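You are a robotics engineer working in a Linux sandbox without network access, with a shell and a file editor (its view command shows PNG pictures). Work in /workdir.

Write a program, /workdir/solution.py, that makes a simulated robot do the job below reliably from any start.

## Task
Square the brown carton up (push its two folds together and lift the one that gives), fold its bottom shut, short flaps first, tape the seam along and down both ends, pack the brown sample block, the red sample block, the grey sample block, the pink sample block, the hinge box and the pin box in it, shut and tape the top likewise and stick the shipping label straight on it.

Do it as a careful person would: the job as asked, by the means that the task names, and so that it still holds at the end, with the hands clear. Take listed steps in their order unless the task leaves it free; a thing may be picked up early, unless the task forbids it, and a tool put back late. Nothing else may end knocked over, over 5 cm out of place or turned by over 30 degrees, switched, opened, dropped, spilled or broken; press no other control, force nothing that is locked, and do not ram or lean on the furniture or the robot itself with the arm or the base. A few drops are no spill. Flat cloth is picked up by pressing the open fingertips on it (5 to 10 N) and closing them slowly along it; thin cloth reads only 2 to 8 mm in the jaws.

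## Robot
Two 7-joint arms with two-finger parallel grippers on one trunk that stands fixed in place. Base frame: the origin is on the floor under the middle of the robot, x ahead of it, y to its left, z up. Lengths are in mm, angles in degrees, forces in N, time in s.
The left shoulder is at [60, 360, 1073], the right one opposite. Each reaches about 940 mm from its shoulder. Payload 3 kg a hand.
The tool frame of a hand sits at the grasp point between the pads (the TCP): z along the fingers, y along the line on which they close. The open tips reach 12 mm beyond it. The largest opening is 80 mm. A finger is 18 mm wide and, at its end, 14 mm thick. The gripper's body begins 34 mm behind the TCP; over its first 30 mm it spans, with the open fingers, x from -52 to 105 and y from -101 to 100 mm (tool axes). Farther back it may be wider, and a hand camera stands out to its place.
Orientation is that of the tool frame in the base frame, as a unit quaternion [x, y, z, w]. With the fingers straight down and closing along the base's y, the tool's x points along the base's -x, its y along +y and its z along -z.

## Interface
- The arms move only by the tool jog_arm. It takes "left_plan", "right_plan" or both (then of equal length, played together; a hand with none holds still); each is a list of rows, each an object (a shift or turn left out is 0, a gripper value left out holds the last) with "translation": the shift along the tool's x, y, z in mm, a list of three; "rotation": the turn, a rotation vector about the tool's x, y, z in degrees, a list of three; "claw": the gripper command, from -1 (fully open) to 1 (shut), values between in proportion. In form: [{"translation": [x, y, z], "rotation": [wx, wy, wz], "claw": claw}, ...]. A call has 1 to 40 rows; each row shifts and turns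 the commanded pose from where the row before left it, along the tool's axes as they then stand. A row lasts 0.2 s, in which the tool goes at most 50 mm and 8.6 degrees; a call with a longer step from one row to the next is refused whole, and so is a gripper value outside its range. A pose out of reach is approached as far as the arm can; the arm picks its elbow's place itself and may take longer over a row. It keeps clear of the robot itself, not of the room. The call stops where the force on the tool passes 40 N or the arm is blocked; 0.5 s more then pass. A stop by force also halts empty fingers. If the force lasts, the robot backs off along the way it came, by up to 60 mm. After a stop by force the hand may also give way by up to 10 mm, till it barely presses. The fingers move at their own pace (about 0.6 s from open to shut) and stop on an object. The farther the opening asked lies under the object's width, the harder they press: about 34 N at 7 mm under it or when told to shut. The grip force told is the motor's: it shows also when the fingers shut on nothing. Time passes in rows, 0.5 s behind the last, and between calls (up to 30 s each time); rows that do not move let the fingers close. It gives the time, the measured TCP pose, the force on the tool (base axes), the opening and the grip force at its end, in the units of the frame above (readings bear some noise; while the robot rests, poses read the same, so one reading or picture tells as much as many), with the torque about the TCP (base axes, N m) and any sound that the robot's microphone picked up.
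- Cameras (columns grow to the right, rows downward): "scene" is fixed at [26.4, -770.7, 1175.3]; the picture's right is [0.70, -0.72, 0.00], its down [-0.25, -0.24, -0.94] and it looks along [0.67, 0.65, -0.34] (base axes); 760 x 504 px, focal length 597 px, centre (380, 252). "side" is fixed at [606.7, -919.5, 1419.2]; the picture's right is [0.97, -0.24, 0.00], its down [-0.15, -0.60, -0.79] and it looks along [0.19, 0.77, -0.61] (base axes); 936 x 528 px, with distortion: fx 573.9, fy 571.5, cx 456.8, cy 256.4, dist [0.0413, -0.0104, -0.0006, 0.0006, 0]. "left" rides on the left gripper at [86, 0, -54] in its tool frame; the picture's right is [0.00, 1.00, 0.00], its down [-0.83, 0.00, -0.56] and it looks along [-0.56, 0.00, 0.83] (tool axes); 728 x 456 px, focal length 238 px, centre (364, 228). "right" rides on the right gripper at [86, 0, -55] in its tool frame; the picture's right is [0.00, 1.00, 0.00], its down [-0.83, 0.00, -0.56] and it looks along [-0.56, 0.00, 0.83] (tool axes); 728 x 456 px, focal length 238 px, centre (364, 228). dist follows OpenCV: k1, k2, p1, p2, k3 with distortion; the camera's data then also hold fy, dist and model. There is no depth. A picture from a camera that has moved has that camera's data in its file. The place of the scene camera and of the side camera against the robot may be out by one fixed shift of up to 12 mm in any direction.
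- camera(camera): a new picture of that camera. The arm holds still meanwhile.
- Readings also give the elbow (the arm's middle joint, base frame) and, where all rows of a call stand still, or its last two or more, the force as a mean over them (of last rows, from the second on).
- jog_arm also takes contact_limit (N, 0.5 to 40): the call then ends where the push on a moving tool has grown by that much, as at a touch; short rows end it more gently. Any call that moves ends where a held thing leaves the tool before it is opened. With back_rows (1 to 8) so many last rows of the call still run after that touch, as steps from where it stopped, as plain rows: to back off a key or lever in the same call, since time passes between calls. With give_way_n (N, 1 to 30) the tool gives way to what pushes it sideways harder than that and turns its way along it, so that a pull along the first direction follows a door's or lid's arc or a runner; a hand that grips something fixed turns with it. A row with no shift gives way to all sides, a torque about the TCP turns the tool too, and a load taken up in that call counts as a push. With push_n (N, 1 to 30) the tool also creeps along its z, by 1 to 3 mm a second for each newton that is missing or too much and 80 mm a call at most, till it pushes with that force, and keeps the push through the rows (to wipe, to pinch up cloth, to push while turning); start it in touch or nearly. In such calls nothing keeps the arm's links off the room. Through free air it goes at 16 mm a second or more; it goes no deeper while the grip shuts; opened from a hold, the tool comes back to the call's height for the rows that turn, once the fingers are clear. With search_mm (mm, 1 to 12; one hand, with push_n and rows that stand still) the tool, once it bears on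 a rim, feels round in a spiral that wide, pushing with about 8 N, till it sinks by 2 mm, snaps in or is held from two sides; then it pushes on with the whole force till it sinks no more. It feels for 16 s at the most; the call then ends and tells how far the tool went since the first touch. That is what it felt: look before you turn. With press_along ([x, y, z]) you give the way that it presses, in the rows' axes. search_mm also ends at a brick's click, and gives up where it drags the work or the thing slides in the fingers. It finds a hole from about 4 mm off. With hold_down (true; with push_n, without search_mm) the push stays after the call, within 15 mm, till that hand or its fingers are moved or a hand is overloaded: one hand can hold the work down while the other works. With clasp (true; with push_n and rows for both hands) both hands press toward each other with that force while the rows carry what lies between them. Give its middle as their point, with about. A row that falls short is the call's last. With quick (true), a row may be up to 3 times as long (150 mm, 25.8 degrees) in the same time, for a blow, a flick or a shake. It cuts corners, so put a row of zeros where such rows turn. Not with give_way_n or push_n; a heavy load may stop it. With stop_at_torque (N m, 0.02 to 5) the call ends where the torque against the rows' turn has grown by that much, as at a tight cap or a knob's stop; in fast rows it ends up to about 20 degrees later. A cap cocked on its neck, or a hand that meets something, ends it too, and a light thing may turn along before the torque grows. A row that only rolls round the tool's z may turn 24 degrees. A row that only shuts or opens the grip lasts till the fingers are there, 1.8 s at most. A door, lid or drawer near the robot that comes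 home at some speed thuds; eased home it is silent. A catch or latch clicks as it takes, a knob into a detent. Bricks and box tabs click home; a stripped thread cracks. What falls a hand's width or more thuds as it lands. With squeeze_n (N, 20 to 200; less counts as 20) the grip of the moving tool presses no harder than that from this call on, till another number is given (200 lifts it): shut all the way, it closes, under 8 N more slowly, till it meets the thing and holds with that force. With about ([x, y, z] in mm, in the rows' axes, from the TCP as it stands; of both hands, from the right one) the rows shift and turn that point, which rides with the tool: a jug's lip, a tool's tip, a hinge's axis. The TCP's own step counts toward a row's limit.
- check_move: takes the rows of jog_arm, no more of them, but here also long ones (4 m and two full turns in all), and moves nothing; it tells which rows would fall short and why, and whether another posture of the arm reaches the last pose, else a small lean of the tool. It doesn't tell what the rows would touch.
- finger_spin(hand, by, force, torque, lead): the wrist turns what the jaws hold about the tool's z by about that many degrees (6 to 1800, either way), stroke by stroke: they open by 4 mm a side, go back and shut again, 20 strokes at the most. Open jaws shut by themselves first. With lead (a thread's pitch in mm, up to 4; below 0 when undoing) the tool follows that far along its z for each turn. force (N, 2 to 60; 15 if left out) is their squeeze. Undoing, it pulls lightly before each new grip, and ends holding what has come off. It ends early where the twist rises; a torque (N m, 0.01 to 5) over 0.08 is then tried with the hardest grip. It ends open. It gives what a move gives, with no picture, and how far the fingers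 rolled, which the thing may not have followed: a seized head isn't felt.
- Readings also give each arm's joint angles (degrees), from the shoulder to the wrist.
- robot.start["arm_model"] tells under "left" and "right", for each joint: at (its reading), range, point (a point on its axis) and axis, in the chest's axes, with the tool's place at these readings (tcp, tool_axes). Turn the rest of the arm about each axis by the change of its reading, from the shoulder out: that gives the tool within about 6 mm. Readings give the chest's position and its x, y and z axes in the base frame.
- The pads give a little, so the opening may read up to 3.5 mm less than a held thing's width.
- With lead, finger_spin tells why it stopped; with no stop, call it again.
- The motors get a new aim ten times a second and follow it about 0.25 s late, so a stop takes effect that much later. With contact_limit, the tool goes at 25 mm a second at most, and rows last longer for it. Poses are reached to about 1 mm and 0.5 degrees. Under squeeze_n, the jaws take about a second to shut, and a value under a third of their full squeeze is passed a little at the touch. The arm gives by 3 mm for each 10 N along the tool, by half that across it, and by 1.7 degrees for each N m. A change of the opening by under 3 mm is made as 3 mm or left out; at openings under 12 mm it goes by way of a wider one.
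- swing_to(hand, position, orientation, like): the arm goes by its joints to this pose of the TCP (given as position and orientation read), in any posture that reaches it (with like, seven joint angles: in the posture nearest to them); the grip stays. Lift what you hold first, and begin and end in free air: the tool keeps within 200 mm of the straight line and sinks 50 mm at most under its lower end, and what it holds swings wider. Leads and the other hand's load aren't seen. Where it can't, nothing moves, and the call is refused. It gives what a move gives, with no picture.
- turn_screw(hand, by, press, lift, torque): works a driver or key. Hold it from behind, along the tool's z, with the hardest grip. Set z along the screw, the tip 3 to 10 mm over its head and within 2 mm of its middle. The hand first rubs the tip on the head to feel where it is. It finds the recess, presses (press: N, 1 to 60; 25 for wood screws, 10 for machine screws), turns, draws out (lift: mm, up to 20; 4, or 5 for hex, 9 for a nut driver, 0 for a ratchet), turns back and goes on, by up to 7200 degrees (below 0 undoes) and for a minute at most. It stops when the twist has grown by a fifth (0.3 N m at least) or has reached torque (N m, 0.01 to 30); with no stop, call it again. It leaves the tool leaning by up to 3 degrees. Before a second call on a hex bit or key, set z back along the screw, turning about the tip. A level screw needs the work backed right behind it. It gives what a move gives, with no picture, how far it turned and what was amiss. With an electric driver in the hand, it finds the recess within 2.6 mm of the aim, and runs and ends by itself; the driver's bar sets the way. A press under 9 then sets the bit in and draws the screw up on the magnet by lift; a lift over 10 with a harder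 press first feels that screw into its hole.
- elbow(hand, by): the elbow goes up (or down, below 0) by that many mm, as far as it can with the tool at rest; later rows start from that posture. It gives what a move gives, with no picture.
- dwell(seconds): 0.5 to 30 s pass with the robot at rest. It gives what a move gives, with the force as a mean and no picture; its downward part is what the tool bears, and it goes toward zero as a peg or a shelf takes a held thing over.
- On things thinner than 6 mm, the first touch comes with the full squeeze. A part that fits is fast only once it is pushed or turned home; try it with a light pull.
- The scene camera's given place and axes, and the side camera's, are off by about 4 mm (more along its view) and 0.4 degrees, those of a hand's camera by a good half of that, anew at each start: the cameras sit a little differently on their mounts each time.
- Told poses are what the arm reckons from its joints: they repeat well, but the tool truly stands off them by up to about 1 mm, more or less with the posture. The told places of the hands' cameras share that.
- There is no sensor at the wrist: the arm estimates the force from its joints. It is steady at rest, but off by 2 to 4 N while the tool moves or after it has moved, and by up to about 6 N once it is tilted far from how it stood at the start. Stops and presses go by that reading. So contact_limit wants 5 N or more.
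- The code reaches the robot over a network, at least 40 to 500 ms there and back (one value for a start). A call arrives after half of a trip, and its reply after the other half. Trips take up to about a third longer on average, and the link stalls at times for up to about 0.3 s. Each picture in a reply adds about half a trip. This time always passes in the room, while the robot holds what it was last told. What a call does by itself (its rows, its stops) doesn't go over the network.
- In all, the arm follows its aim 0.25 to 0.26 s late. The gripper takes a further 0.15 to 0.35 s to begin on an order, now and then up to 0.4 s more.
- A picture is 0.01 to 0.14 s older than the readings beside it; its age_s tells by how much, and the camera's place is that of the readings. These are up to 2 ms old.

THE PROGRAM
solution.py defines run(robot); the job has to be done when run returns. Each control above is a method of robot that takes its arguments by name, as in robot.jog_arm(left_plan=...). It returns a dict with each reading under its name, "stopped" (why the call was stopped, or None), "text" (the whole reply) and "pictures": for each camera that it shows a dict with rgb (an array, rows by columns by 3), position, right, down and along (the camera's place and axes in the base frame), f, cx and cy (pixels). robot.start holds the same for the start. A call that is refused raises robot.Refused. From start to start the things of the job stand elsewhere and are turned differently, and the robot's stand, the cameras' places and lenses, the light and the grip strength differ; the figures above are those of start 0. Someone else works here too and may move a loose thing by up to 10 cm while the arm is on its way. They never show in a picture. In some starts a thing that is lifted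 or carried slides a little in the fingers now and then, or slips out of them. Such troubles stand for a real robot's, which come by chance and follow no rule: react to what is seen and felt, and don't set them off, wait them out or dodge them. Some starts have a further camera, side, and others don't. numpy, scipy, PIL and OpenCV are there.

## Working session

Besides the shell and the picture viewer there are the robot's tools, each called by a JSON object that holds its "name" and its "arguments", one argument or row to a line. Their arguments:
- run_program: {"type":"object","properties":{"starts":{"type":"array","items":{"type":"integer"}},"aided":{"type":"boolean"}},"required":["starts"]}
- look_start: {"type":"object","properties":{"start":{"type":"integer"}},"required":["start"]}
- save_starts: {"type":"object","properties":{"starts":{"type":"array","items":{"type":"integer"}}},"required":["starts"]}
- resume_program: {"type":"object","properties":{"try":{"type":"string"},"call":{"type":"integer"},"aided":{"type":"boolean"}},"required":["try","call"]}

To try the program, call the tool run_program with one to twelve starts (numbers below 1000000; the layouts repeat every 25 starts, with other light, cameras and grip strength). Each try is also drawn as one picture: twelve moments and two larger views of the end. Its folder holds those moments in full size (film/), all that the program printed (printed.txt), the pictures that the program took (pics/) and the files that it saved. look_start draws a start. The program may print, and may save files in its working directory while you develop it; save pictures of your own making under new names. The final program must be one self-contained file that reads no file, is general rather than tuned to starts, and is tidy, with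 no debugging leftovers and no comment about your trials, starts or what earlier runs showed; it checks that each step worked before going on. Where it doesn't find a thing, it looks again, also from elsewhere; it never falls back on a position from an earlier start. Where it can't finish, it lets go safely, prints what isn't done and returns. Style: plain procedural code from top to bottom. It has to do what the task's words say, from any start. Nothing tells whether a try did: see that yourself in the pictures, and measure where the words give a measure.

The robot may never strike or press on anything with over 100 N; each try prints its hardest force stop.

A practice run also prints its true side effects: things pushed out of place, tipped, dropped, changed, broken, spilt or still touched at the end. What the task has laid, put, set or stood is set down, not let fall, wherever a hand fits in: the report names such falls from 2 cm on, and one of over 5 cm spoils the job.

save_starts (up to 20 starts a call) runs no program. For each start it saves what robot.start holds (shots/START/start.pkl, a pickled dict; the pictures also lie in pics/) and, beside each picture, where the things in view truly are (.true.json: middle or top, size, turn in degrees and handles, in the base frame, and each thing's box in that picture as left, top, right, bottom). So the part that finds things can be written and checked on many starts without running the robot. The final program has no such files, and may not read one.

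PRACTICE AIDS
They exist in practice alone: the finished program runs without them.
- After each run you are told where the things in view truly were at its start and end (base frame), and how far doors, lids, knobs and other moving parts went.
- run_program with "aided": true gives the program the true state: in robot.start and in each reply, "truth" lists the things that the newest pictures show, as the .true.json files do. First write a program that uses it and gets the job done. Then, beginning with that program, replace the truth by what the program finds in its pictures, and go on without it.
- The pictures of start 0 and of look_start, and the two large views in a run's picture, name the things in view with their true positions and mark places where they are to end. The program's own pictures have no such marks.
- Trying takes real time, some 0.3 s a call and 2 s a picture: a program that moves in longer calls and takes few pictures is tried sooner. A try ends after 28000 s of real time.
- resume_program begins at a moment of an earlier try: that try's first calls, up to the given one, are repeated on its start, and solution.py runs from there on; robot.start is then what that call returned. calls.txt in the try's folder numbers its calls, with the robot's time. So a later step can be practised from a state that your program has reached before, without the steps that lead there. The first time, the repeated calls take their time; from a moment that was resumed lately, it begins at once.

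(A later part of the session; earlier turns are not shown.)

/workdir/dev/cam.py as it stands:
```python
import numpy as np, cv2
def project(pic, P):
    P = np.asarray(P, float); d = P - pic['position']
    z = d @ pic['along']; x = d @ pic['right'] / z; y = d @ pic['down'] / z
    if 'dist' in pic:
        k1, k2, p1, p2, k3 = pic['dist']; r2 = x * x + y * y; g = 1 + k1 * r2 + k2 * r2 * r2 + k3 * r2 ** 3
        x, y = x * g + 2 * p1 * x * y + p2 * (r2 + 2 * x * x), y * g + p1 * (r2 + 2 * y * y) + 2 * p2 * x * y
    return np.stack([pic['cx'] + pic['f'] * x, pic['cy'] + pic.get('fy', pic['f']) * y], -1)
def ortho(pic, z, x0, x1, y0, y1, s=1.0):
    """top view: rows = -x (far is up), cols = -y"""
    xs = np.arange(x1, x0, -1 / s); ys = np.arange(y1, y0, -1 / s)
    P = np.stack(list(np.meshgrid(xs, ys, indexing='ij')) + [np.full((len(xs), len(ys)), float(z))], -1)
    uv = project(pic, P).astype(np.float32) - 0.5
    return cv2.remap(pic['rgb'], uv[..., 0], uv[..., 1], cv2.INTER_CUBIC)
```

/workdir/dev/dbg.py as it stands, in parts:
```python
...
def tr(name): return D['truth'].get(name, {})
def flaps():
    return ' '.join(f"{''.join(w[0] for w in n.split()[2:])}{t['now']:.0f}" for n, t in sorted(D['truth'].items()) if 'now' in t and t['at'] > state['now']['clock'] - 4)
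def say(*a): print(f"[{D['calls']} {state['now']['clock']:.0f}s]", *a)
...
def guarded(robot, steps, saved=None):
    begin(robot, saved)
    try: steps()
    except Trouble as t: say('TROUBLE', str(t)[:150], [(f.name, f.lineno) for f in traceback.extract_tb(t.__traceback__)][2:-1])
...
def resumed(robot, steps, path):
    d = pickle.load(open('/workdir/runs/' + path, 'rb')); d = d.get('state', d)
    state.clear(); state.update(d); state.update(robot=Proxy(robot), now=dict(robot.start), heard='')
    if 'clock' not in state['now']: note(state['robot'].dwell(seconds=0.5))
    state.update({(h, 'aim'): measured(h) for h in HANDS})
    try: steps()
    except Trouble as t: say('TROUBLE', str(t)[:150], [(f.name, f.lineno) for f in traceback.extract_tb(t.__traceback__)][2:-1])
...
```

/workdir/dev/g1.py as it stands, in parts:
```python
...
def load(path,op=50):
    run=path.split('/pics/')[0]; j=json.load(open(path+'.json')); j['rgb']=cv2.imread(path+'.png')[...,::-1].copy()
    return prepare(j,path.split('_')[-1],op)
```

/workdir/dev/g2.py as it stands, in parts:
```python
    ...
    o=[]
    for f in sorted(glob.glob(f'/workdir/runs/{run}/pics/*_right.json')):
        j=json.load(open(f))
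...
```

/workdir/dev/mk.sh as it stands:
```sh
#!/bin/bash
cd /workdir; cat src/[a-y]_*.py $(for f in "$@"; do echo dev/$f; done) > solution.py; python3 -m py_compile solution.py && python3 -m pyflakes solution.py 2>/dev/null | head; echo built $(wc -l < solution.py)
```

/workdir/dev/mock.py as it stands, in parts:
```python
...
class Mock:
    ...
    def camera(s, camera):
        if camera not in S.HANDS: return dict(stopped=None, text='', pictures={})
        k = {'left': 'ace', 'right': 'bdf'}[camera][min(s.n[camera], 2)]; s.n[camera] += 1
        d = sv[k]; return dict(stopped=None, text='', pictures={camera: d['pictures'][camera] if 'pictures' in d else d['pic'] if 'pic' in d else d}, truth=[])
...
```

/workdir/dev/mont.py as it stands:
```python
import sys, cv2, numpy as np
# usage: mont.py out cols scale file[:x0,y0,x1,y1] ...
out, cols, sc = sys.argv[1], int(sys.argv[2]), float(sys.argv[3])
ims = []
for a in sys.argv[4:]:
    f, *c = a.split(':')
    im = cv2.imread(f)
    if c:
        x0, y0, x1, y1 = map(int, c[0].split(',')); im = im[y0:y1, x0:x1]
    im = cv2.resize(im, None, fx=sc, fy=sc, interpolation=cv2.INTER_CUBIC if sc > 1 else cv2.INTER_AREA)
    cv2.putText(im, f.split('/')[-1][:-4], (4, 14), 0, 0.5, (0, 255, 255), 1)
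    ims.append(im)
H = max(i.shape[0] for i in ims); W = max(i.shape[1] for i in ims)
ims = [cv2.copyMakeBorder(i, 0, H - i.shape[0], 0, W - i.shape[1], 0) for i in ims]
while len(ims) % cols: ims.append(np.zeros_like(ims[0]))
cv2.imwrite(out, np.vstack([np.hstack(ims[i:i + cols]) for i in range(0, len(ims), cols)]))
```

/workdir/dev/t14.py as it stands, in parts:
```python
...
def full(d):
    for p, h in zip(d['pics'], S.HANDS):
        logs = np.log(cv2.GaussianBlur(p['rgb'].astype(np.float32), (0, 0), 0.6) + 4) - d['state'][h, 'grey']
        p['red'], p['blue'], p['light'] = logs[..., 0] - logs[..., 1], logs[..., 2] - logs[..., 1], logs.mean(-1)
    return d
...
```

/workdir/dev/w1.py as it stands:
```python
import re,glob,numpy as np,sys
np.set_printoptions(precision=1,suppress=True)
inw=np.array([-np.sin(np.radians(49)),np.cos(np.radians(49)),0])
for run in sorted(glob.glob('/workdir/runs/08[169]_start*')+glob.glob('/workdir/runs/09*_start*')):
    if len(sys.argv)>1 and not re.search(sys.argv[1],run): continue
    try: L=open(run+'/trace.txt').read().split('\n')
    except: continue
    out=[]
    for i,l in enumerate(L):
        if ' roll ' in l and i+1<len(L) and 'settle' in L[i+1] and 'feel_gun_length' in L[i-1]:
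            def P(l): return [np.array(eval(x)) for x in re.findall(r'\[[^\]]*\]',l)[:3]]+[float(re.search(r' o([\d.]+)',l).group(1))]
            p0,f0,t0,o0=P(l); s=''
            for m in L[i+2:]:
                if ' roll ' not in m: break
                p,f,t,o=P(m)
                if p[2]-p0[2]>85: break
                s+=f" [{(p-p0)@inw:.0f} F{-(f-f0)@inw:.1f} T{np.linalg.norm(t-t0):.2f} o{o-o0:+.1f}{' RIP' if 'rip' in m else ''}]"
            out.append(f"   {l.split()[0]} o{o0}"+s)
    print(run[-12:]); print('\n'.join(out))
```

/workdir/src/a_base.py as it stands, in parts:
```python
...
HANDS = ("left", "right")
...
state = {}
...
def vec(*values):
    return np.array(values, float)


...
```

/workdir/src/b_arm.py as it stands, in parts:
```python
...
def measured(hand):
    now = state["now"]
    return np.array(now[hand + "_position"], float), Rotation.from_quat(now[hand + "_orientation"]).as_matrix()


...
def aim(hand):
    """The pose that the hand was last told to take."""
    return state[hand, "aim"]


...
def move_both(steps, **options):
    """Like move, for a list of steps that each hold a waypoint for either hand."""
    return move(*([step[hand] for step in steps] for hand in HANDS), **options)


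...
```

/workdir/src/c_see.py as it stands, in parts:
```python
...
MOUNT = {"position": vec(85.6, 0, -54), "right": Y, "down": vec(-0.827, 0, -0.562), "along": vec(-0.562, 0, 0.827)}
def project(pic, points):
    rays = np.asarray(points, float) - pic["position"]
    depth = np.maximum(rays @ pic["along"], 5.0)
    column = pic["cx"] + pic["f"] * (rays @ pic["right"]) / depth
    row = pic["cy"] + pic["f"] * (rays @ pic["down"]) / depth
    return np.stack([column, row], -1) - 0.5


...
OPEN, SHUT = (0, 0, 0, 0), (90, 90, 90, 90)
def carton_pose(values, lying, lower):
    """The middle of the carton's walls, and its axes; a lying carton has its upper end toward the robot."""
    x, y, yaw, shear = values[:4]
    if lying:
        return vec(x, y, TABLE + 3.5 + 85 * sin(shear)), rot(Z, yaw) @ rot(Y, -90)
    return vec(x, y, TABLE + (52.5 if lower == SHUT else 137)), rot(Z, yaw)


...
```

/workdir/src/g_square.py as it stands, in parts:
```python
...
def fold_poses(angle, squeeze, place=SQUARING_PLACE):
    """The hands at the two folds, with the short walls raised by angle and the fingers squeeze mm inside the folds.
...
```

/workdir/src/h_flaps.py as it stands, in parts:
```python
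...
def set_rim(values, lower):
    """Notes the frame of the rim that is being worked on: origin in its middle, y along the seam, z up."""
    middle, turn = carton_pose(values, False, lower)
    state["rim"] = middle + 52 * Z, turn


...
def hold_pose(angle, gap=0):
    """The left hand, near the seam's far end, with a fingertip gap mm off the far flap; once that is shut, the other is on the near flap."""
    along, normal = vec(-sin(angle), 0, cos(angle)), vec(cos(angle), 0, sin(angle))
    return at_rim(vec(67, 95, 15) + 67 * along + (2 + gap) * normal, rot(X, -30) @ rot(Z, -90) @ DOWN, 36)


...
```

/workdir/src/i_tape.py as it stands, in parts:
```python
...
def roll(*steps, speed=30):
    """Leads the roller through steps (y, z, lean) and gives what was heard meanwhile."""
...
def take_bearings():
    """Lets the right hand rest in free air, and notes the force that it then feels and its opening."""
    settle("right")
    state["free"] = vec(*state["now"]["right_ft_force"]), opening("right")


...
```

```bash
cd /workdir && ls runs/090_start206/pics; python3 dev/mont.py tmp/m.png 2 1.0 runs/090_start206/pics/*right.png runs/090_start206/pics/*scene.png; cat dev/walls.py
```

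```text
161_right.json
161_right.png
162_scene.json
162_scene.png
# walls.py out file.pkl ... : the two end walls (and top) of the carton, rectified, 2 px per mm
import sys, pickle; exec(open('/workdir/dev/w1.py').read())
rows = []
for a in sys.argv[2:]:
    d = pickle.load(open(a, 'rb')); m, R = S.carton_pose(d['v'], False, d['lower']); row = []
    for s in (1, -1):
        p = max(d['pics'], key=lambda p: s * (p['position'] - m) @ R[:, 1])
        z, x = np.mgrid[62:-62:-0.5, -60:60:0.5]
        px = S.project(p, m + np.stack([x, np.full(x.shape, 123.5 * s), z], -1) @ R.T).astype(np.float32)
        im = cv2.remap(p['rgb'][..., ::-1].copy(), px[..., 0], px[..., 1], cv2.INTER_CUBIC); im = np.uint8(np.clip(im * (150 / im.mean((0, 1)).max()), 0, 255))
        for k in range(-52, 53, 13): cv2.line(im, (0, 124 - 2 * k), (12 if k % 52 else 30, 124 - 2 * k), (255, 255, 255), 1)
        cv2.putText(im, a.split('/')[-2][-7:] + a[-7:-4] + ('+' if s > 0 else '-'), (40, 12), 0, 0.4, (255, 255, 0), 1); row.append(im)
    rows.append(np.hstack(row))
while len(rows) % 2: rows.append(0 * rows[0])
cv2.imwrite(sys.argv[1], np.vstack([np.hstack(rows[i:i + 2]) for i in range(0, len(rows), 2)]))
```

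View /workdir/tmp/m.png

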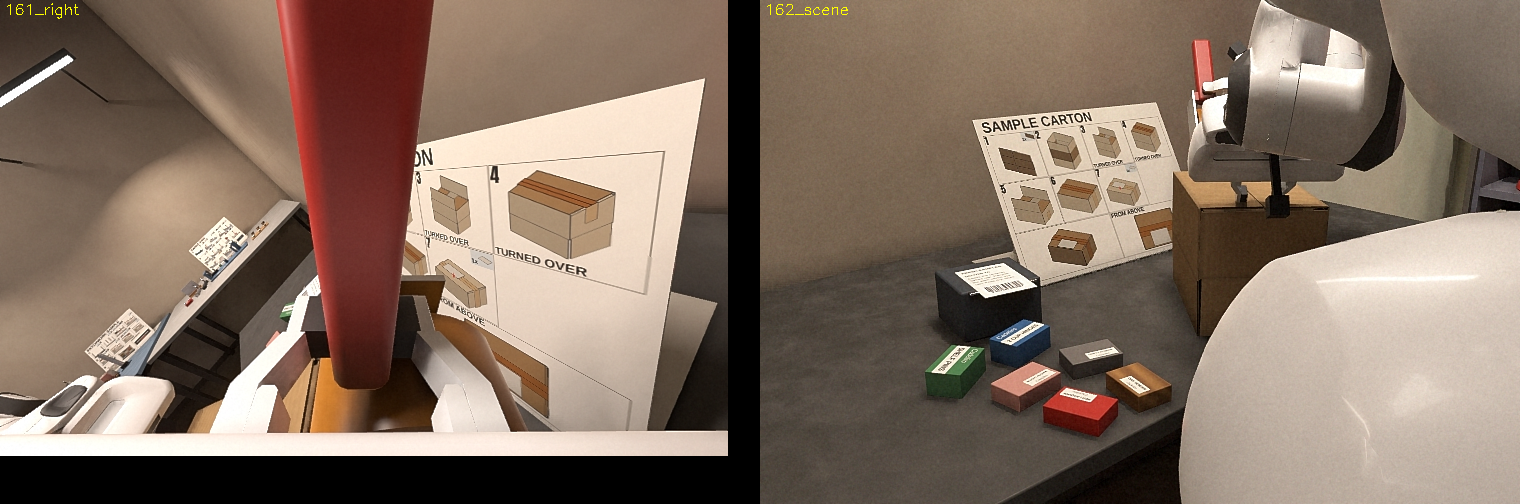

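```bash
cd /workdir && cat dev/g1.py; sed -i -e "s#exec(open('/workdir/dev/w1.py').read())#exec(open('/workdir/dev/g1.py').read())#; s/S\.carton_pose/carton_pose/; s/S\.project/project/" dev/walls.py; python3 dev/walls.py tmp/m.png runs/089_start206/carton{158,245,532,612,691,781}.pkl $(ls runs/089_start222/carton*.pkl | grep -E "31[0-9]|39[0-3]|48[0-9]")
```

```text
import sys,json,pickle; sys.path.insert(0,'/workdir'); sys.path.insert(0,'/workdir/dev')
import numpy as np, cv2
exec(open('/workdir/solution.py').read().split('# ======== debug layer')[0])
import cam
np.set_printoptions(precision=1,suppress=True,linewidth=200)
def load(path,op=50):
    run=path.split('/pics/')[0]; j=json.load(open(path+'.json')); j['rgb']=cv2.imread(path+'.png')[...,::-1].copy()
    return prepare(j,path.split('_')[-1],op)
```

View /workdir/tmp/m.png

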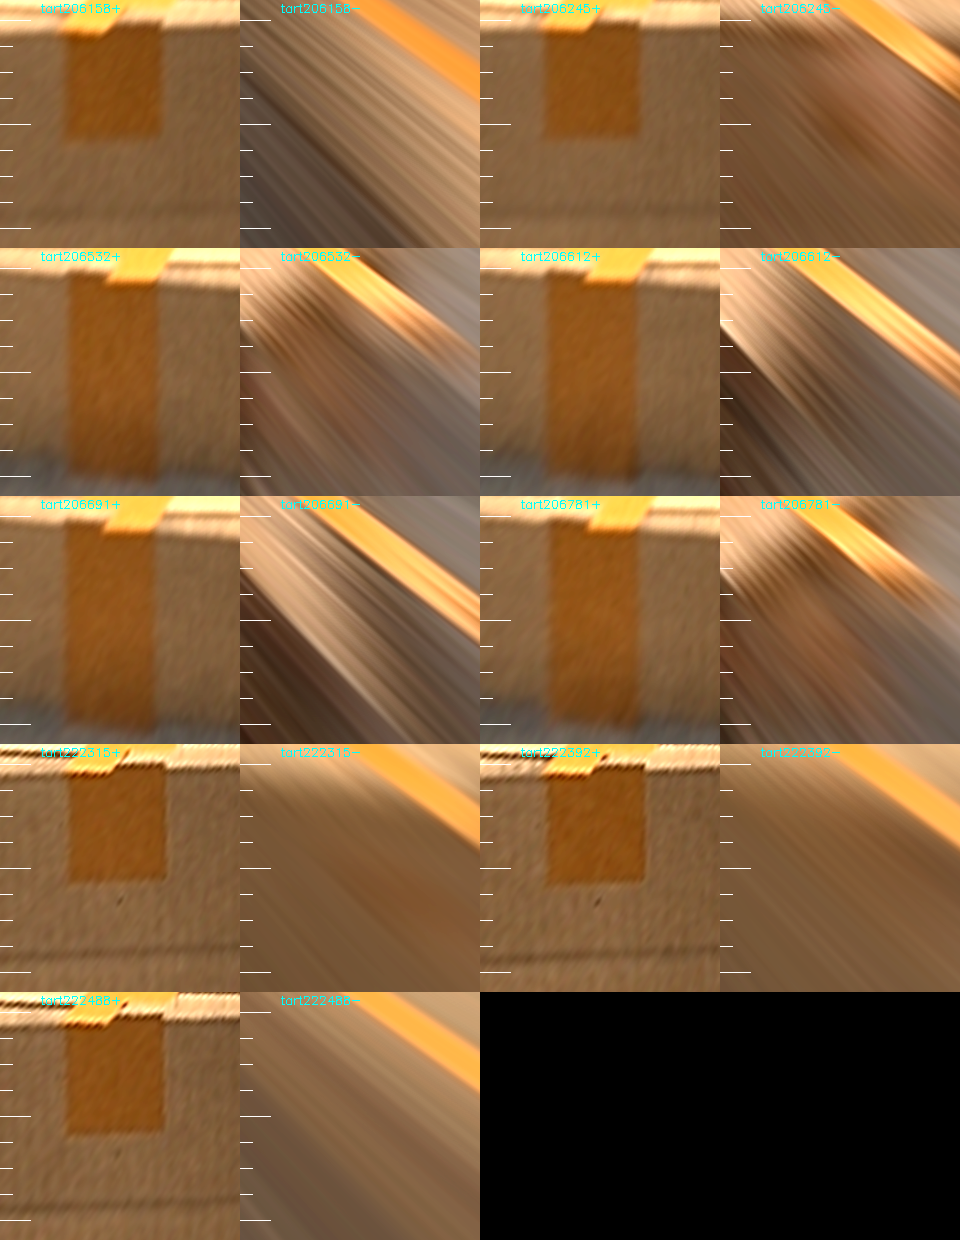

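```bash
cd /workdir && cat > dev/wall1.py <<'EOF'
# wall1.py out run ... : first end wall, rectified from the pictures that face it
import sys, pickle, glob; exec(open('/workdir/dev/g1.py').read())
ims = []
for run in sys.argv[2:]:
    run, _, src = run.partition(':'); ds = [pickle.load(open(f, 'rb')) for f in sorted(glob.glob((src or run) + '/carton*.pkl'))]
    ds = [d for d in ds if d['upper'] == SHUT]
    for f in sorted(glob.glob(run + '/pics/*_right.json')):
        p = json.load(open(f)); p.update({k: np.array(p[k], float) for k in MOUNT})
        best = None
        for d in ds:
            m, R = carton_pose(d['v'], False, d['lower']); e = np.linalg.norm((p['position'] - m - 52 * Z) @ R - vec(-150, -270, 130))
            if best is None or e < best[0]: best = e, m, R
        if best is None or best[0] > 75 or p['along'] @ best[2][:, 1] < 0.6: continue
        e, m, R = best; rgb = cv2.imread(f[:-4] + 'png')
        z, x = np.mgrid[62:-62:-0.5, -45:45:0.5]
        px = project(p, m + np.stack([x, np.full(x.shape, -123.5), z], -1) @ R.T).astype(np.float32)
        im = cv2.remap(rgb, px[..., 0], px[..., 1], cv2.INTER_CUBIC); im = np.uint8(np.clip(im * (150 / im.mean((0, 1)).max()), 0, 255))
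        for k in range(0, 101, 10): cv2.line(im, (0, 20 + 2 * k), (12 if k % 50 else 30, 20 + 2 * k), (255, 255, 255), 1)
        cv2.putText(im, run[-3:] + ' ' + f.split('/')[-1][:3], (40, 12), 0, 0.4, (255, 255, 0), 1); ims.append(im)
while len(ims) % 6: ims.append(0 * ims[0])
cv2.imwrite(sys.argv[1], np.vstack([np.hstack(ims[i:i + 6]) for i in range(0, len(ims), 6)]))
EOF
python3 dev/wall1.py tmp/m.png runs/089_start206 runs/089_start222 runs/089_start213
```

```text
(no output)
```

View /workdir/tmp/m.png

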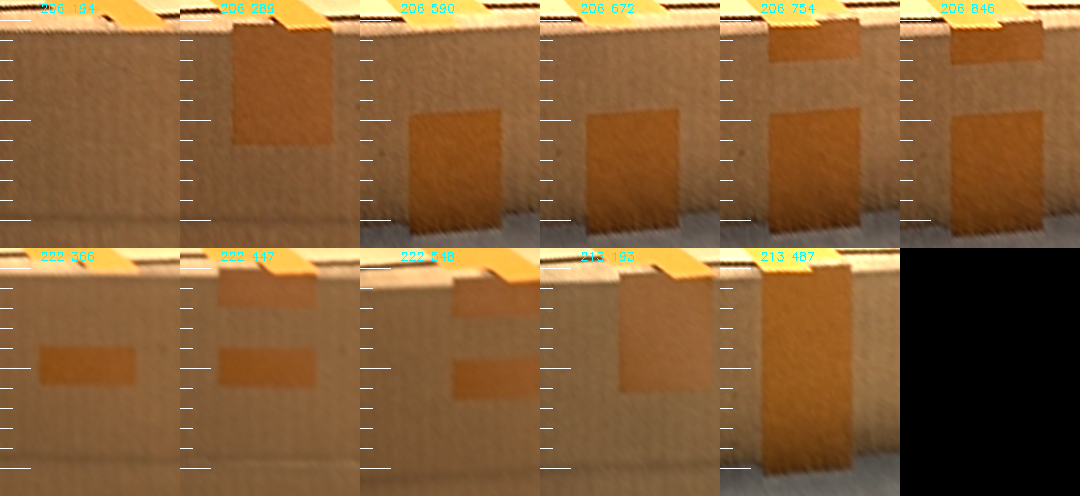

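```bash
cd /workdir && cat > dev/x1.py <<'EOF'

def run(robot):
    def steps():
        d = pickle.load(open('/workdir/runs/089_start206/carton097.pkl', 'rb'))
        state['carton'] = d['v']; set_rim(d['v'], OPEN); state['gun length'] = 173.2
        state['left', 'aim'] = hold_pose(90, -13)[:2]
        def r(tag, *steps, **kw):
            h = roll(*steps, **kw); n = state['now']; f0, o0 = state['free']
            say(tag, steps[-1], 'F', (f0 - n['right_ft_force']) @ state['rim'][1], 'T', (vec(*n['right_ft_torque']) - T0) @ state['rim'][1] * 100, 'o', n['right_opening'], n['right_grip_force'], h.split())
        roll((-150, 35, -25), (-155, 0, -38), (-147, -62, -38), speed=70)
        take_bearings(); T0 = vec(*state['now']['right_ft_torque'])
        for z in (-62, -40, -23, -2): r('up', (-133, z, -38))
        for z in range(-8, -63, -6): r('down', (-133, z, -38))
        for z in (-40, -23, -2): r('up', (-133, z, -38))
    resumed(robot, steps, '089_start206/carton097.pkl')
EOF
bash dev/mk.sh dbg.py x1.py
```

```text
built 1896
```

{"name": "resume_program", "arguments": {
  "try": "089_start206",
  "call": 114,
  "aided": true
}}

```text
start 206: the program ran to its end; ended at 254 s after 19 calls; force stops 0; side effects: sp carton back bottom is still touched; sp carton front bottom is still touched; sp gun is still touched; picture: runs/091_start206/film.png
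truly, at the start (base frame, mm): brown carton middle [709.0, -138.0, 742.0], turned -91.0 degrees; sample block middle [591.0, 50.0, 751.0], turned 172.0 degrees; brown carton inside top [665.0, -137.0, 828.0], turned -91.0 degrees; sample block middle [595.0, 133.0, 751.0], turned 22.0 degrees; sample block middle [685.0, 45.0, 751.0], turned -105.0 degrees; sample block middle [683.0, 146.0, 751.0], turned -80.0 degrees; hinge box middle [776.0, 91.0, 756.0], turned -72.0 degrees; pin box middle [764.0, 193.0, 756.0], turned 126.0 degrees; shipping label middle [869.0, 68.0, 815.0], turned -99.0 degrees; brown carton front bottom flap middle [615.0, -135.0, 742.0], turned to 0.0 degrees (shut 90.0, open 0.0); brown carton left bottom flap middle [620.0, -100.0, 749.0], turned to 0.0 degrees (shut 90.0, open 0.0); brown carton back bottom flap middle [611.0, -305.0, 752.0], turned to 0.0 degrees (shut 90.0, open 0.0); brown carton left wall middle [710.0, -103.0, 749.0], turned to 2.0 degrees (shut 90.0, open 0.0); brown carton right bottom flap middle [614.0, -341.0, 745.0], turned to -0.0 degrees (shut 90.0, open 0.0); brown carton back wall middle [705.0, -307.0, 752.0], turned to 178.0 degrees (shut 90.0, open 0.0); brown carton right wall middle [704.0, -343.0, 745.0], turned to 2.0 degrees (shut 90.0, open 0.0)
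truly, at the end (base frame, mm): brown carton middle [634.0, -325.0, 876.0], turned -38.0 degrees; sample block middle [591.0, 50.0, 751.0], turned 172.0 degrees; brown carton inside top [687.0, -257.0, 921.0], turned -38.0 degrees; sample block middle [595.0, 133.0, 751.0], turned 22.0 degrees; sample block middle [685.0, 45.0, 751.0], turned -105.0 degrees; sample block middle [683.0, 146.0, 751.0], turned -80.0 degrees; hinge box middle [776.0, 91.0, 756.0], turned -72.0 degrees; pin box middle [764.0, 193.0, 756.0], turned 126.0 degrees; shipping label middle [869.0, 68.0, 815.0], turned -99.0 degrees; brown carton left bottom flap middle [627.0, -212.0, 923.0], turned to 90.2 degrees (shut 90.0, open 0.0); red tape gun middle [899.0, -411.0, 1009.0], turned 142.0 degrees; brown carton left wall middle [593.0, -184.0, 876.0], turned to 87.7 degrees (shut 90.0, open 0.0); brown carton front bottom flap middle [661.0, -291.0, 927.0], turned to 90.3 degrees (shut 90.0, open 0.0); brown carton back bottom flap middle [719.0, -226.0, 927.0], turned to 90.3 degrees (shut 90.0, open 0.0); brown carton back wall middle [745.0, -192.0, 876.0], turned to 92.3 degrees (shut 90.0, open 0.0); brown carton left top flap middle [593.0, -184.0, 786.0], turned to -0.1 degrees (shut 90.0, open 0.0)
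truly, parts that move: brown carton front bottom flap turns from 90 (shut) to 0 (open) degrees: 0 at the start, 0 to 90.3 on the way, 90.3 at the end; brown carton left bottom flap turns from 90 (shut) to 0 (open) degrees: 0 at the start, 0 to 90.2 on the way, 90.2 at the end; brown carton back bottom flap turns from 90 (shut) to 0 (open) degrees: 0 at the start, 0 to 90.3 on the way, 90.3 at the end; brown carton left wall turns from 90 (shut) to 0 (open) degrees: 2 at the start, 2 to 87.7 on the way, 87.7 at the end; brown carton right bottom flap turns from 90 (shut) to 0 (open) degrees: -0 at the start, -0 to -0 on the way, -0 at the end; brown carton back wall turns from 90 (shut) to 0 (open) degrees: 178 at the start, 92.3 to 178 on the way, 92.3 at the end; brown carton right wall turns from 90 (shut) to 0 (open) degrees: 2 at the start, 2 to 2 on the way, 2 at the end; brown carton left top flap turns from 90 (shut) to 0 (open) degrees: -0.1 at the start, -0.1 to -0.1 on the way, -0.1 at the end
[3 238s] up (-133, -62, -38) F [1.  4.5 1.4] T [-55.7 -15.8 -10. ] o 22.5 20.7 []
[4 240s] up (-133, -40, -38) F [1.1 3.8 1.6] T [-36.7 -12.8  -2. ] o 22.5 21.1 []
[5 241s] up (-133, -23, -38) F [-0.2  3.   1.4] T [-33.6 -10.3  -9. ] o 22.5 21.3 []
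[6 242s] up (-133, -2, -38) F [0.2 2.8 1.4] T [-43.8   3.2 -12. ] o 22.5 21.4 []
[7 243s] down (-133, -8, -38) F [0.7 3.7 0.9] T [-44.8   1.2   8. ] o 22.5 21.2 []
[8 244s] down (-133, -14, -38) F [0.7 2.7 0.5] T [-48.3  12.4  -1. ] o 22.5 21.1 ['rip']
[9 245s] down (-133, -20, -38) F [-0.   2.9  0.3] T [-44.1  11.8   5. ] o 22.5 20.8 []
[10 245s] down (-133, -26, -38) F [ 0.7  2.8 -0.6] T [-48.3  22.4  -1. ] o 22.5 20.9 []
[11 246s] down (-133, -32, -38) F [0.3 1.3 0.8] T [-49.4   9.   -8. ] o 22.5 20.7 []
[12 247s] down (-133, -38, -38) F [ 0.9  3.2 -0.1] T [-45.8   9.2   2. ] o 22.5 20.7 []
[13 248s] down (-133, -44, -38) F [1.  2.9 0.5] T [-46.5  20.   -2. ] o 22.5 21.1 []
[14 248s] down (-133, -50, -38) F [0.4 2.6 1. ] T [-52.8  10.2 -17. ] o 22.5 21.3 []
[15 249s] down (-133, -56, -38) F [0.7 2.8 0. ] T [-45.9  24.2  -9. ] o 22.5 21.2 []
[16 250s] down (-133, -62, -38) F [ 0.5  3.8 -1.2] T [-35.5  22.    2. ] o 22.5 20.9 []
[17 251s] up (-133, -40, -38) F [1.2 2.2 1.9] T [-39.4  -1.  -23. ] o 22.5 21.6 []
[18 252s] up (-133, -23, -38) F [0.1 3.2 0.3] T [-38.9  13.2  -5. ] o 22.5 21.0 []
[19 254s] up (-133, -2, -38) F [1.3 2.7 1.5] T [-45.2  -6.6 -17. ] o 22.5 21.2 []
```

```bash
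cd /workdir && awk '$1>=183 && $1<=232' runs/089_start222/trace.txt | sed -e 's/ q\[[^]]*\]//g' | cut -c1-170; echo ...;  awk '$1>=290 && $1<=305' runs/089_start222/trace.txt | sed -e 's/ q\[[^]]*\]//g' | cut -c1-170
```

```text
184 366.2 feel_gun_length [763, -377, 1110] F[2.5, -0.9, -0.3] T[0.11, 0.07, 0.09] o22.1 stopped in row 14 (right hand): the force on the tool changed by as much as was a
185 367.4 feel_gun_length [611, -202, 943] F[-3.4, -0.9, 19.0] T[0.32, 0.08, 0.26] o36.1  
186 369.0 feel_gun_length [763, -377, 1129] F[3.1, -1.1, -7.6] T[0.24, -0.24, 0.3] o22.1  
187 373.8 roll [905, -429, 983] F[2.7, -0.7, -5.2] T[-0.07, -0.2, 0.24] o22.1  
188 375.1 settle   
189 377.3 roll [894, -422, 1006] F[4.8, -2.6, -6.9] T[-0.09, -0.39, 0.22] o22.5  
190 379.7 roll [892, -421, 1006] F[6.1, -3.0, -8.2] T[-0.2, -0.69, 0.06] o23.0  heard: rip
191 381.3 roll [892, -421, 1023] F[6.3, -3.5, -7.5] T[-0.2, -0.69, 0.21] o23.0  
192 383.2 roll [892, -420, 1044] F[5.9, -2.7, -6.9] T[-0.26, -0.55, 0.17] o23.0  
193 389.1 roll [809, -355, 1117] F[4.0, -0.7, -5.8] T[0.09, 0.0, 0.31] o22.1  
194 390.4 settle   
195 392.0 roll [802, -351, 1111] F[5.2, -1.4, -0.4] T[0.21, 0.01, 0.36] o22.1  heard: snap, rip
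196 393.8 roll [787, -338, 1111] F[5.1, -2.4, 0.8] T[0.19, -0.02, 0.32] o22.1  heard: rip
197 395.6 roll [771, -326, 1111] F[3.4, -2.0, 1.1] T[0.23, -0.06, 0.18] o22.1  heard: rip
198 397.4 roll [755, -313, 1111] F[4.0, -1.2, 1.1] T[0.18, -0.06, 0.17] o22.1  heard: rip
199 399.2 roll [739, -302, 1111] F[4.9, -0.3, 1.4] T[0.32, -0.11, 0.29] o22.1  heard: rip
200 401.0 roll [723, -290, 1111] F[6.2, -1.4, 1.9] T[0.2, -0.03, 0.32] o22.1  heard: rip
201 406.0 steady_carton [700, -150, 976] F[-0.2, -2.5, 1.1] T[0.21, 0.21, 0.06] o0.0  
202 407.4 steady_carton [682, -172, 953] F[-0.2, -2.2, 1.6] T[0.38, -0.03, 0.0] o0.0  
203 408.7 settle   
204 410.1 steady_carton [682, -173, 944] F[-5.7, -0.6, 12.6] T[0.58, 0.32, 0.19] o0.0  
205 411.9 roll [708, -277, 1111] F[6.1, -1.7, 3.7] T[0.33, -0.05, 0.36] o22.1  heard: rip
206 413.6 roll [692, -265, 1111] F[5.0, -1.1, 4.2] T[0.22, 0.05, 0.26] o22.1  heard: rip
207 415.4 roll [676, -253, 1111] F[4.5, -2.9, 4.0] T[0.25, 0.17, 0.42] o22.1  heard: rip
208 417.2 roll [660, -240, 1111] F[4.2, -3.2, 5.9] T[0.25, 0.11, 0.5] o22.1  heard: rip
209 419.0 roll [644, -228, 1111] F[4.8, -1.5, 6.5] T[0.16, 0.14, 0.29] o22.1  heard: rip
210 421.4 roll [620, -208, 1108] F[4.0, -1.5, -2.5] T[0.33, 0.28, 0.43] o22.1  heard: rip
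211 429.9 roll [477, -98, 1032] F[4.3, -0.2, -3.9] T[0.09, 0.25, 0.2] o22.1  
212 431.2 settle   
213 432.6 roll [481, -103, 1032] F[4.1, 0.3, -5.4] T[0.2, 0.18, 0.17] o22.1  
214 433.8 roll [482, -105, 1032] F[0.2, 1.2, -5.2] T[0.33, 0.22, 0.09] o22.1  heard: rip
215 435.1 roll [483, -105, 1020] F[-0.1, 0.8, -5.1] T[0.38, 0.21, 0.1] o22.3  
216 436.9 roll [484, -106, 998] F[1.0, 1.7, -5.4] T[0.27, 0.24, 0.13] o22.3  heard: rip
217 440.8 roll [515, -130, 1022] F[2.0, 1.1, -5.9] T[0.14, -0.08, 0.02] o22.3  
218 441.9 roll [521, -134, 1027] F[-0.7, 2.0, -4.1] T[0.34, 0.18, 0.15] o22.3  
219 448.3 roll [517, -132, 1022] F[2.2, -0.7, -6.1] T[0.24, 0.08, 0.21] o22.8  
220 449.5 roll [522, -135, 1027] F[-2.1, 2.5, -4.0] T[0.4, 0.19, -0.15] o22.8  
221 455.9 roll [518, -132, 1022] F[1.0, 2.7, -5.2] T[0.23, 0.2, -0.1] o22.8  
222 457.1 roll [524, -136, 1028] F[-1.8, 3.5, -3.6] T[0.26, 0.2, 0.07] o22.8  
223 458.7 draw_back [700, -150, 978] F[-0.2, -1.4, -1.4] T[0.04, 0.13, 0.14] o0.0  
224 462.3 draw_back [639, 99, 1117] F[0.4, -1.2, -0.9] T[0.11, -0.03, 0.07] o0.0  
225 464.1 lift_gun_off [491, -111, 1029] F[4.1, -1.1, -5.5] T[0.15, 0.06, 0.21] o22.8  
226 469.9 lift_gun_off [759, -316, 1186] F[2.2, 0.1, -6.1] T[0.05, 0.06, 0.2] o22.1  heard: snap
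227 471.2 settle   
228 480.0 carry_gun [717, -693, 915] F[3.9, 1.2, -2.1] T[-0.3, 0.72, -0.08] o22.1  
229 482.4 carry_gun [692, -759, 891] F[2.3, -0.2, -3.3] T[-0.16, 0.55, -0.08] o22.1  
230 484.5 carry_gun [692, -759, 816] F[1.9, 0.8, -1.0] T[-0.42, 0.09, -0.1] o22.1  
231 488.1 put_gun [691, -760, 775] F[1.7, 0.5, -0.6] T[-0.07, 0.32, -0.15] o22.1 stopped in row 12 (right hand): the force on the tool changed by as much as was asked; th
232 489.5 let_gun_go [691, -759, 775] F[0.5, -0.3, 0.3] T[0.05, 0.01, -0.15] o49.9  
...
290 617.3 roll [703, -287, 1111] F[4.5, -1.2, 2.2] T[0.26, 0.14, 0.32] o22.1  heard: rip
291 619.1 roll [688, -275, 1111] F[4.9, -2.3, 4.6] T[0.24, 0.13, 0.24] o22.1  heard: rip
292 620.9 roll [672, -262, 1111] F[4.3, -1.5, 5.4] T[0.18, 0.1, 0.2] o22.1  heard: rip
293 622.7 roll [657, -249, 1111] F[5.7, -2.0, 5.3] T[0.28, 0.17, 0.4] o22.1  heard: rip
294 624.5 roll [641, -237, 1111] F[3.9, -2.0, 4.8] T[0.26, 0.03, 0.29] o22.1  heard: rip
295 626.7 roll [616, -217, 1109] F[4.7, 0.1, -2.7] T[0.02, -0.07, 0.37] o22.1  heard: rip
296 635.1 roll [476, -102, 1034] F[3.7, -1.2, -6.0] T[0.25, 0.0, 0.25] o22.1  
297 636.4 settle   
298 637.8 roll [483, -106, 1032] F[1.7, 0.8, -7.3] T[0.34, 0.06, 0.01] o22.1  
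299 639.0 roll [484, -106, 1032] F[1.6, 1.6, -5.3] T[0.39, 0.14, 0.34] o22.1  heard: rip
300 640.4 roll [485, -106, 1021] F[-0.2, 2.6, -4.7] T[0.27, 0.2, -0.01] o22.3  
301 642.2 roll [485, -107, 998] F[2.2, 2.8, -4.0] T[0.23, 0.18, -0.01] o22.3  heard: rip
302 646.0 roll [516, -132, 1023] F[0.5, 1.5, -4.8] T[0.28, 0.12, 0.12] o22.5  heard: snap
303 647.6 draw_back [700, -159, 977] F[-0.8, -2.4, -0.3] T[0.21, -0.01, 0.0] o0.0  
304 651.0 draw_back [649, 91, 1118] F[-1.6, -3.1, 0.0] T[0.36, -0.07, 0.14] o0.0  
305 652.6 lift_gun_off [487, -109, 1024] F[3.6, -0.5, -7.4] T[0.23, -0.05, 0.12] o22.5  
```

```bash
cd /workdir && grep -n "push_folds\|slide_flat\|back_off" runs/089_start222/trace.txt | head -24 | cut -c1-420; echo; grep -h "push_folds" runs/089_start2{04,06,12,13,15,16,24}/trace.txt | awk 'NR%13==11' | cut -c1-300
```

```text
75:92 142.0 slide_flat_carton [708, -296, 800] F[2.0, 1.0, 1.0] T[-0.28, 0.22, -0.1] o60.0 q[6, 40, 0, 103, 0, 37, 6]  
76:93 144.6 slide_flat_carton [708, -296, 765] F[1.4, 1.0, 1.2] T[-0.29, 0.24, -0.16] o60.0 q[6, 44, 0, 102, 0, 34, 6] stopped in row 2 (right hand): the force on the tool changed by as much as was asked; the  
77:94 146.4 slide_flat_carton [647, -303, 765] F[4.4, 0.2, 7.1] T[-0.19, 0.24, -0.21] o60.0 q[6, 36, 0, 117, 0, 26, 6]  
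78:95 147.8 slide_flat_carton [645, -304, 840] F[1.3, -0.6, 0.0] T[-0.07, 0.1, -0.15] o60.0 q[5, 27, 0, 119, 0, 34, 6]  
80:98 155.7 push_folds [672, -75, 864] F[-0.4, 1.7, 0.4] T[-0.07, 0.01, 0.1] o19.8 q[22, 52, 20, 72, -19, 59, -46] | [666, -521, 868] F[2.4, 0.2, 0.5] T[-0.12, 0.3, -0.08] o20.2 q[2, 30, -18, 110, 13, 42, 68]  
81:99 157.7 push_folds [672, -74, 784] F[-0.9, -0.4, 1.8] T[0.07, -0.21, 0.02] o19.8 q[23, 60, 18, 70, -20, 53, -46] | [665, -522, 788] F[1.3, -0.3, 0.3] T[-0.18, 0.11, 0.01] o20.2 q[0, 39, -15, 108, 17, 34, 65]  
82:100 159.8 push_folds [672, -75, 754] F[-1.3, -0.3, -0.6] T[0.06, -0.2, -0.03] o19.8 q[24, 64, 17, 68, -20, 51, -46] | [665, -523, 758] F[0.7, -1.2, 0.4] T[-0.09, 0.16, -0.17] o20.2 q[-1, 43, -14, 107, 18, 32, 64]  
83:101 161.6 push_folds [656, -86, 753] F[0.0, 4.7, -0.8] T[0.05, -0.1, 0.04] o20.0 q[25, 63, 18, 70, -20, 50, -43] | [655, -514, 758] F[2.4, -4.2, -0.3] T[-0.29, 0.28, -0.03] o20.5 q[0, 42, -14, 110, 18, 30, 64]  
84:102 163.2 push_folds [661, -87, 752] F[-1.8, 29.3, 3.6] T[0.32, -0.27, -0.2] o19.8 q[25, 64, 17, 68, -21, 52, -44] | [653, -514, 759] F[1.5, -29.8, -0.4] T[-0.39, 0.14, 0.03] o20.2 q[1, 41, -14, 111, 17, 30, 65]  
85:103 165.0 push_folds [660, -87, 752] F[-1.8, 29.3, 3.5] T[0.28, -0.25, -0.15] o19.8 q[25, 64, 17, 68, -21, 52, -44] | [654, -513, 778] F[1.4, -29.6, 2.4] T[-0.5, 0.26, 0.01] o20.5 q[2, 39, -16, 112, 17, 31, 66]  
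86:104 166.8 push_folds [659, -87, 752] F[0.3, 19.1, 1.7] T[0.26, 0.02, -0.15] o19.8 q[25, 64, 17, 68, -20, 52, -44] | [655, -509, 795] F[0.7, -19.4, 1.9] T[-0.31, 0.06, 0.05] o20.2 q[2, 37, -16, 112, 16, 33, 66]  
87:105 168.6 push_folds [658, -96, 752] F[-0.7, 15.2, 0.2] T[0.0, 0.04, -0.16] o19.8 q[26, 65, 17, 67, -20, 52, -43] | [655, -514, 812] F[2.6, -13.8, 2.4] T[-0.45, 0.31, -0.06] o20.0 q[2, 35, -17, 112, 16, 34, 66]  
88:106 171.0 push_folds [658, -116, 753] F[0.2, 12.6, -2.3] T[-0.1, 0.1, -0.03] o19.8 q[26, 66, 19, 65, -19, 50, -44] | [656, -522, 840] F[1.1, -10.1, 3.2] T[-0.32, 0.02, 0.0] o20.2 q[2, 32, -18, 112, 14, 38, 66]  
89:107 173.4 push_folds [658, -143, 756] F[-1.0, 12.3, -1.5] T[0.04, 0.05, -0.01] o19.8 q[21, 67, 25, 68, -15, 40, -49] | [655, -528, 872] F[0.9, -10.0, 6.6] T[-0.22, 0.06, -0.11] o20.2 q[2, 29, -19, 112, 13, 41, 66]  
90:108 177.9 push_folds [658, -158, 755] F[0.7, 2.1, -0.8] T[-0.02, 0.07, 0.08] o19.8 q[20, 69, 28, 68, -13, 36, -51] | [660, -417, 921] F[0.2, -0.9, 3.1] T[-0.08, 0.18, -0.19] o20.7 q[12, 21, -18, 116, 9, 44, 78] stopped in row 19 (right hand): the force on the tool passed its limit at 43 N (the readin 
91:109 179.2 back_off [657, -159, 756] F[1.0, 1.6, -0.4] T[0.07, 0.11, -0.04] o29.9 q[20, 69, 28, 68, -13, 36, -51]  
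92:110 183.3 back_off [656, -160, 1081] F[-0.8, 0.2, -1.7] T[0.05, -0.15, 0.04] o29.9 q[17, 44, 34, 63, -8, 64, -47]  
93:111 185.2 back_off [660, -416, 922] F[2.1, -1.7, 1.6] T[-0.11, 0.19, -0.17] o30.1 q[12, 21, -18, 116, 9, 45, 78]  
94:112 187.8 back_off [659, -417, 1079] F[1.3, 0.4, -1.0] T[-0.38, 0.26, -0.18] o30.4 q[13, 9, -20, 106, 4, 65, 82]  
266:319 689.9 back_off [766, -458, 1079] F[2.1, -0.7, -0.6] T[-0.08, 0.26, -0.17] o49.9 q[-28, 51, 29, 44, 3, 102, -117]  
330:396 868.7 back_off [765, -451, 1061] F[2.2, -0.6, 0.9] T[0.0, 0.21, 0.16] o49.9 q[-30, 51, 33, 50, 0, 98, -117]  
409:492 1106.9 back_off [766, -442, 1079] F[3.3, 1.0, -0.3] T[-0.12, 0.34, -0.14] o49.9 q[-31, 48, 35, 52, 0, 96, -112]  

108 159.0 push_folds [655, -149, 758] F[0.3, -1.6, 0.8] T[0.14, 0.1, -0.19] o19.9 q[28, 65, 16, 68, -2, 38, -54] | [654, -524, 865] F[0.2, -0.2, -1.0] T[0.13, -0.05, -0.08] o20.2 q[2, 29, -18, 113, 14, 40, 66]  
45 70.5 push_folds [655, -148, 758] F[-0.8, -2.3, -0.5] T[0.05, -0.27, 0.1] o19.8 q[21, 67, 26, 68, -16, 39, -49] | [653, -523, 866] F[0.2, -0.7, 0.5] T[-0.02, 0.02, -0.01] o20.5 q[3, 29, -19, 113, 13, 41, 66]  
128 207.0 push_folds [655, -148, 757] F[0.1, 0.8, 0.5] T[-0.13, -0.1, -0.07] o19.6 q[22, 67, 24, 68, -14, 39, -49] | [656, -524, 865] F[-0.2, -0.6, 1.0] T[-0.08, 0.05, 0.06] o20.0 q[2, 29, -19, 112, 14, 41, 65]  
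45 70.8 push_folds [656, -148, 758] F[0.2, 1.4, -1.1] T[-0.13, 0.03, -0.1] o20.0 q[20, 68, 27, 68, -17, 39, -48] | [656, -526, 876] F[-3.6, -6.4, 18.1] T[0.62, 0.4, -0.01] o19.4 q[3, 28, -19, 112, 14, 42, 65]  
45 71.2 push_folds [655, -148, 758] F[-0.3, -1.7, -0.2] T[0.03, -0.07, 0.07] o20.3 q[22, 67, 25, 68, -14, 39, -49] | [653, -524, 866] F[0.4, 0.4, 1.5] T[-0.02, 0.33, 0.15] o20.0 q[1, 29, -17, 113, 13, 40, 66]  
45 84.7 push_folds [655, -149, 758] F[1.0, -1.4, -0.4] T[0.15, 0.04, 0.01] o19.5 q[22, 67, 25, 68, -15, 39, -49] | [653, -527, 875] F[-2.4, -6.0, 17.9] T[0.5, 0.37, 0.12] o19.5 q[7, 29, -24, 112, 18, 42, 62]  
62 100.8 push_folds [655, -148, 758] F[0.8, -2.6, -0.6] T[0.12, -0.01, 0.0] o20.5 q[22, 67, 24, 68, -14, 39, -50] | [654, -524, 866] F[0.9, -0.1, 1.9] T[0.04, 0.29, 0.09] o20.2 q[1, 29, -18, 112, 13, 41, 66]  
```

```bash
cd /workdir && ls runs/089_start222/pics | head -5; ls runs/089_start216/pics | head -5; ls runs/089_start212/pics | head -5; for s in 204 206 212 213 215 216 224; do grep -h "push_folds" runs/089_start$s/trace.txt | sed -n 8,10p | sed -e 's/ q\[[^]]*\]//g; s/ T\[[^]]*\]//g' | cut -c1-150; done; cat > dev/x1.py <<'EOF'

def run(robot):
    def steps():
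        state['shape'] = None
        for h in HANDS: state[h, 'aim'] = fold_poses(45, 3)[h][:2]; state[h, 'load'] = None
        n = state['now']
        for angles in (np.linspace(45, 114, 9)[:3], *np.linspace(45, 114, 9)[3:, None]):
            try: move_both([fold_poses(angle, 2.5) for angle in angles], speed=50)
            except Trouble as t: say(t)
            for c in ('scene', 'right'): state['robot'].camera(camera=c)
            say(angles[-1], flaps(), tr('brown carton').get('centre'), [(measured(h)[0] - aim(h)[0], n[h + '_ft_force']) for h in HANDS])
    guarded(robot, steps)
EOF
bash dev/mk.sh dbg.py x1.py
```

```text
000_left.json
000_left.png
000_right.json
000_right.png
000_scene.json
000_left.json
000_left.png
000_right.json
000_right.png
000_scene.json
000_left.json
000_left.png
000_right.json
000_right.png
000_scene.json
105 146.7 push_folds [657, -97, 754] F[0.8, 13.1, 1.5] o20.0 | [654, -514, 810] F[1.3, -13.0, 0.6] o20.2  
106 148.9 push_folds [657, -117, 753] F[-0.1, 8.7, -0.8] o20.0 | [654, -523, 837] F[0.9, -10.8, 0.9] o20.2  
107 151.0 push_folds [657, -144, 756] F[0.4, 10.0, -1.8] o19.9 | [655, -528, 870] F[1.7, -11.0, 4.7] o20.2  
42 58.2 push_folds [658, -96, 754] F[1.2, 16.4, 2.5] o19.8 | [653, -514, 811] F[0.2, -12.6, 2.1] o20.5  
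43 60.4 push_folds [657, -116, 754] F[0.4, 11.3, 0.8] o19.8 | [654, -522, 838] F[-0.6, -8.6, 2.3] o20.5  
44 62.6 push_folds [657, -144, 756] F[2.7, 12.1, -2.7] o19.8 | [654, -528, 870] F[0.8, -9.4, 4.9] o20.5  
125 194.6 push_folds [657, -96, 752] F[0.4, 13.8, 1.8] o19.6 | [656, -514, 810] F[-0.4, -12.4, 0.5] o20.2  
126 196.8 push_folds [656, -116, 753] F[1.1, 10.0, -1.1] o19.6 | [656, -523, 837] F[-0.1, -8.2, 0.6] o20.2  
127 199.0 push_folds [657, -144, 755] F[-1.1, 10.9, -0.2] o19.6 | [656, -528, 869] F[-1.3, -8.4, 3.8] o20.2  
42 58.6 push_folds [658, -96, 754] F[0.1, 14.6, 2.1] o20.0 | [654, -514, 810] F[1.4, -12.0, 1.6] o19.4  
43 60.7 push_folds [657, -116, 754] F[0.2, 11.7, -1.4] o20.0 | [655, -522, 838] F[-0.3, -9.4, 3.2] o19.4  
44 62.9 push_folds [657, -144, 756] F[0.7, 11.6, -2.1] o20.0 | [655, -528, 870] F[-0.9, -9.0, 5.8] o19.4  
42 58.9 push_folds [658, -96, 754] F[0.1, 15.0, -0.4] o20.3 | [654, -514, 810] F[0.6, -10.8, 1.5] o20.0  
43 61.0 push_folds [656, -116, 753] F[-0.4, 10.8, -1.7] o20.3 | [654, -523, 838] F[0.2, -7.3, 3.0] o20.0  
44 63.2 push_folds [656, -143, 756] F[-0.7, 12.3, -1.7] o20.3 | [653, -528, 870] F[0.1, -8.6, 6.0] o20.0  
42 71.9 push_folds [658, -96, 754] F[-0.1, 13.1, 1.1] o19.8 | [652, -514, 810] F[1.7, -13.9, 3.1] o19.5  
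43 74.2 push_folds [658, -116, 753] F[1.9, 10.1, -1.6] o19.5 | [652, -522, 838] F[0.5, -10.3, 2.4] o19.5  
44 76.5 push_folds [657, -144, 756] F[1.4, 9.9, 1.0] o19.5 | [652, -528, 870] F[0.9, -10.8, 7.1] o19.5  
59 88.2 push_folds [658, -97, 754] F[3.4, 13.3, 1.6] o20.5 | [653, -515, 810] F[3.2, -13.5, 2.0] o20.2  
60 90.4 push_folds [657, -116, 754] F[1.3, 11.7, -0.4] o20.5 | [653, -523, 838] F[1.3, -10.3, 3.5] o20.2  
61 92.7 push_folds [656, -144, 756] F[0.2, 10.7, -1.9] o20.5 | [653, -529, 870] F[2.0, -10.9, 5.6] o20.2  
built 1893
```

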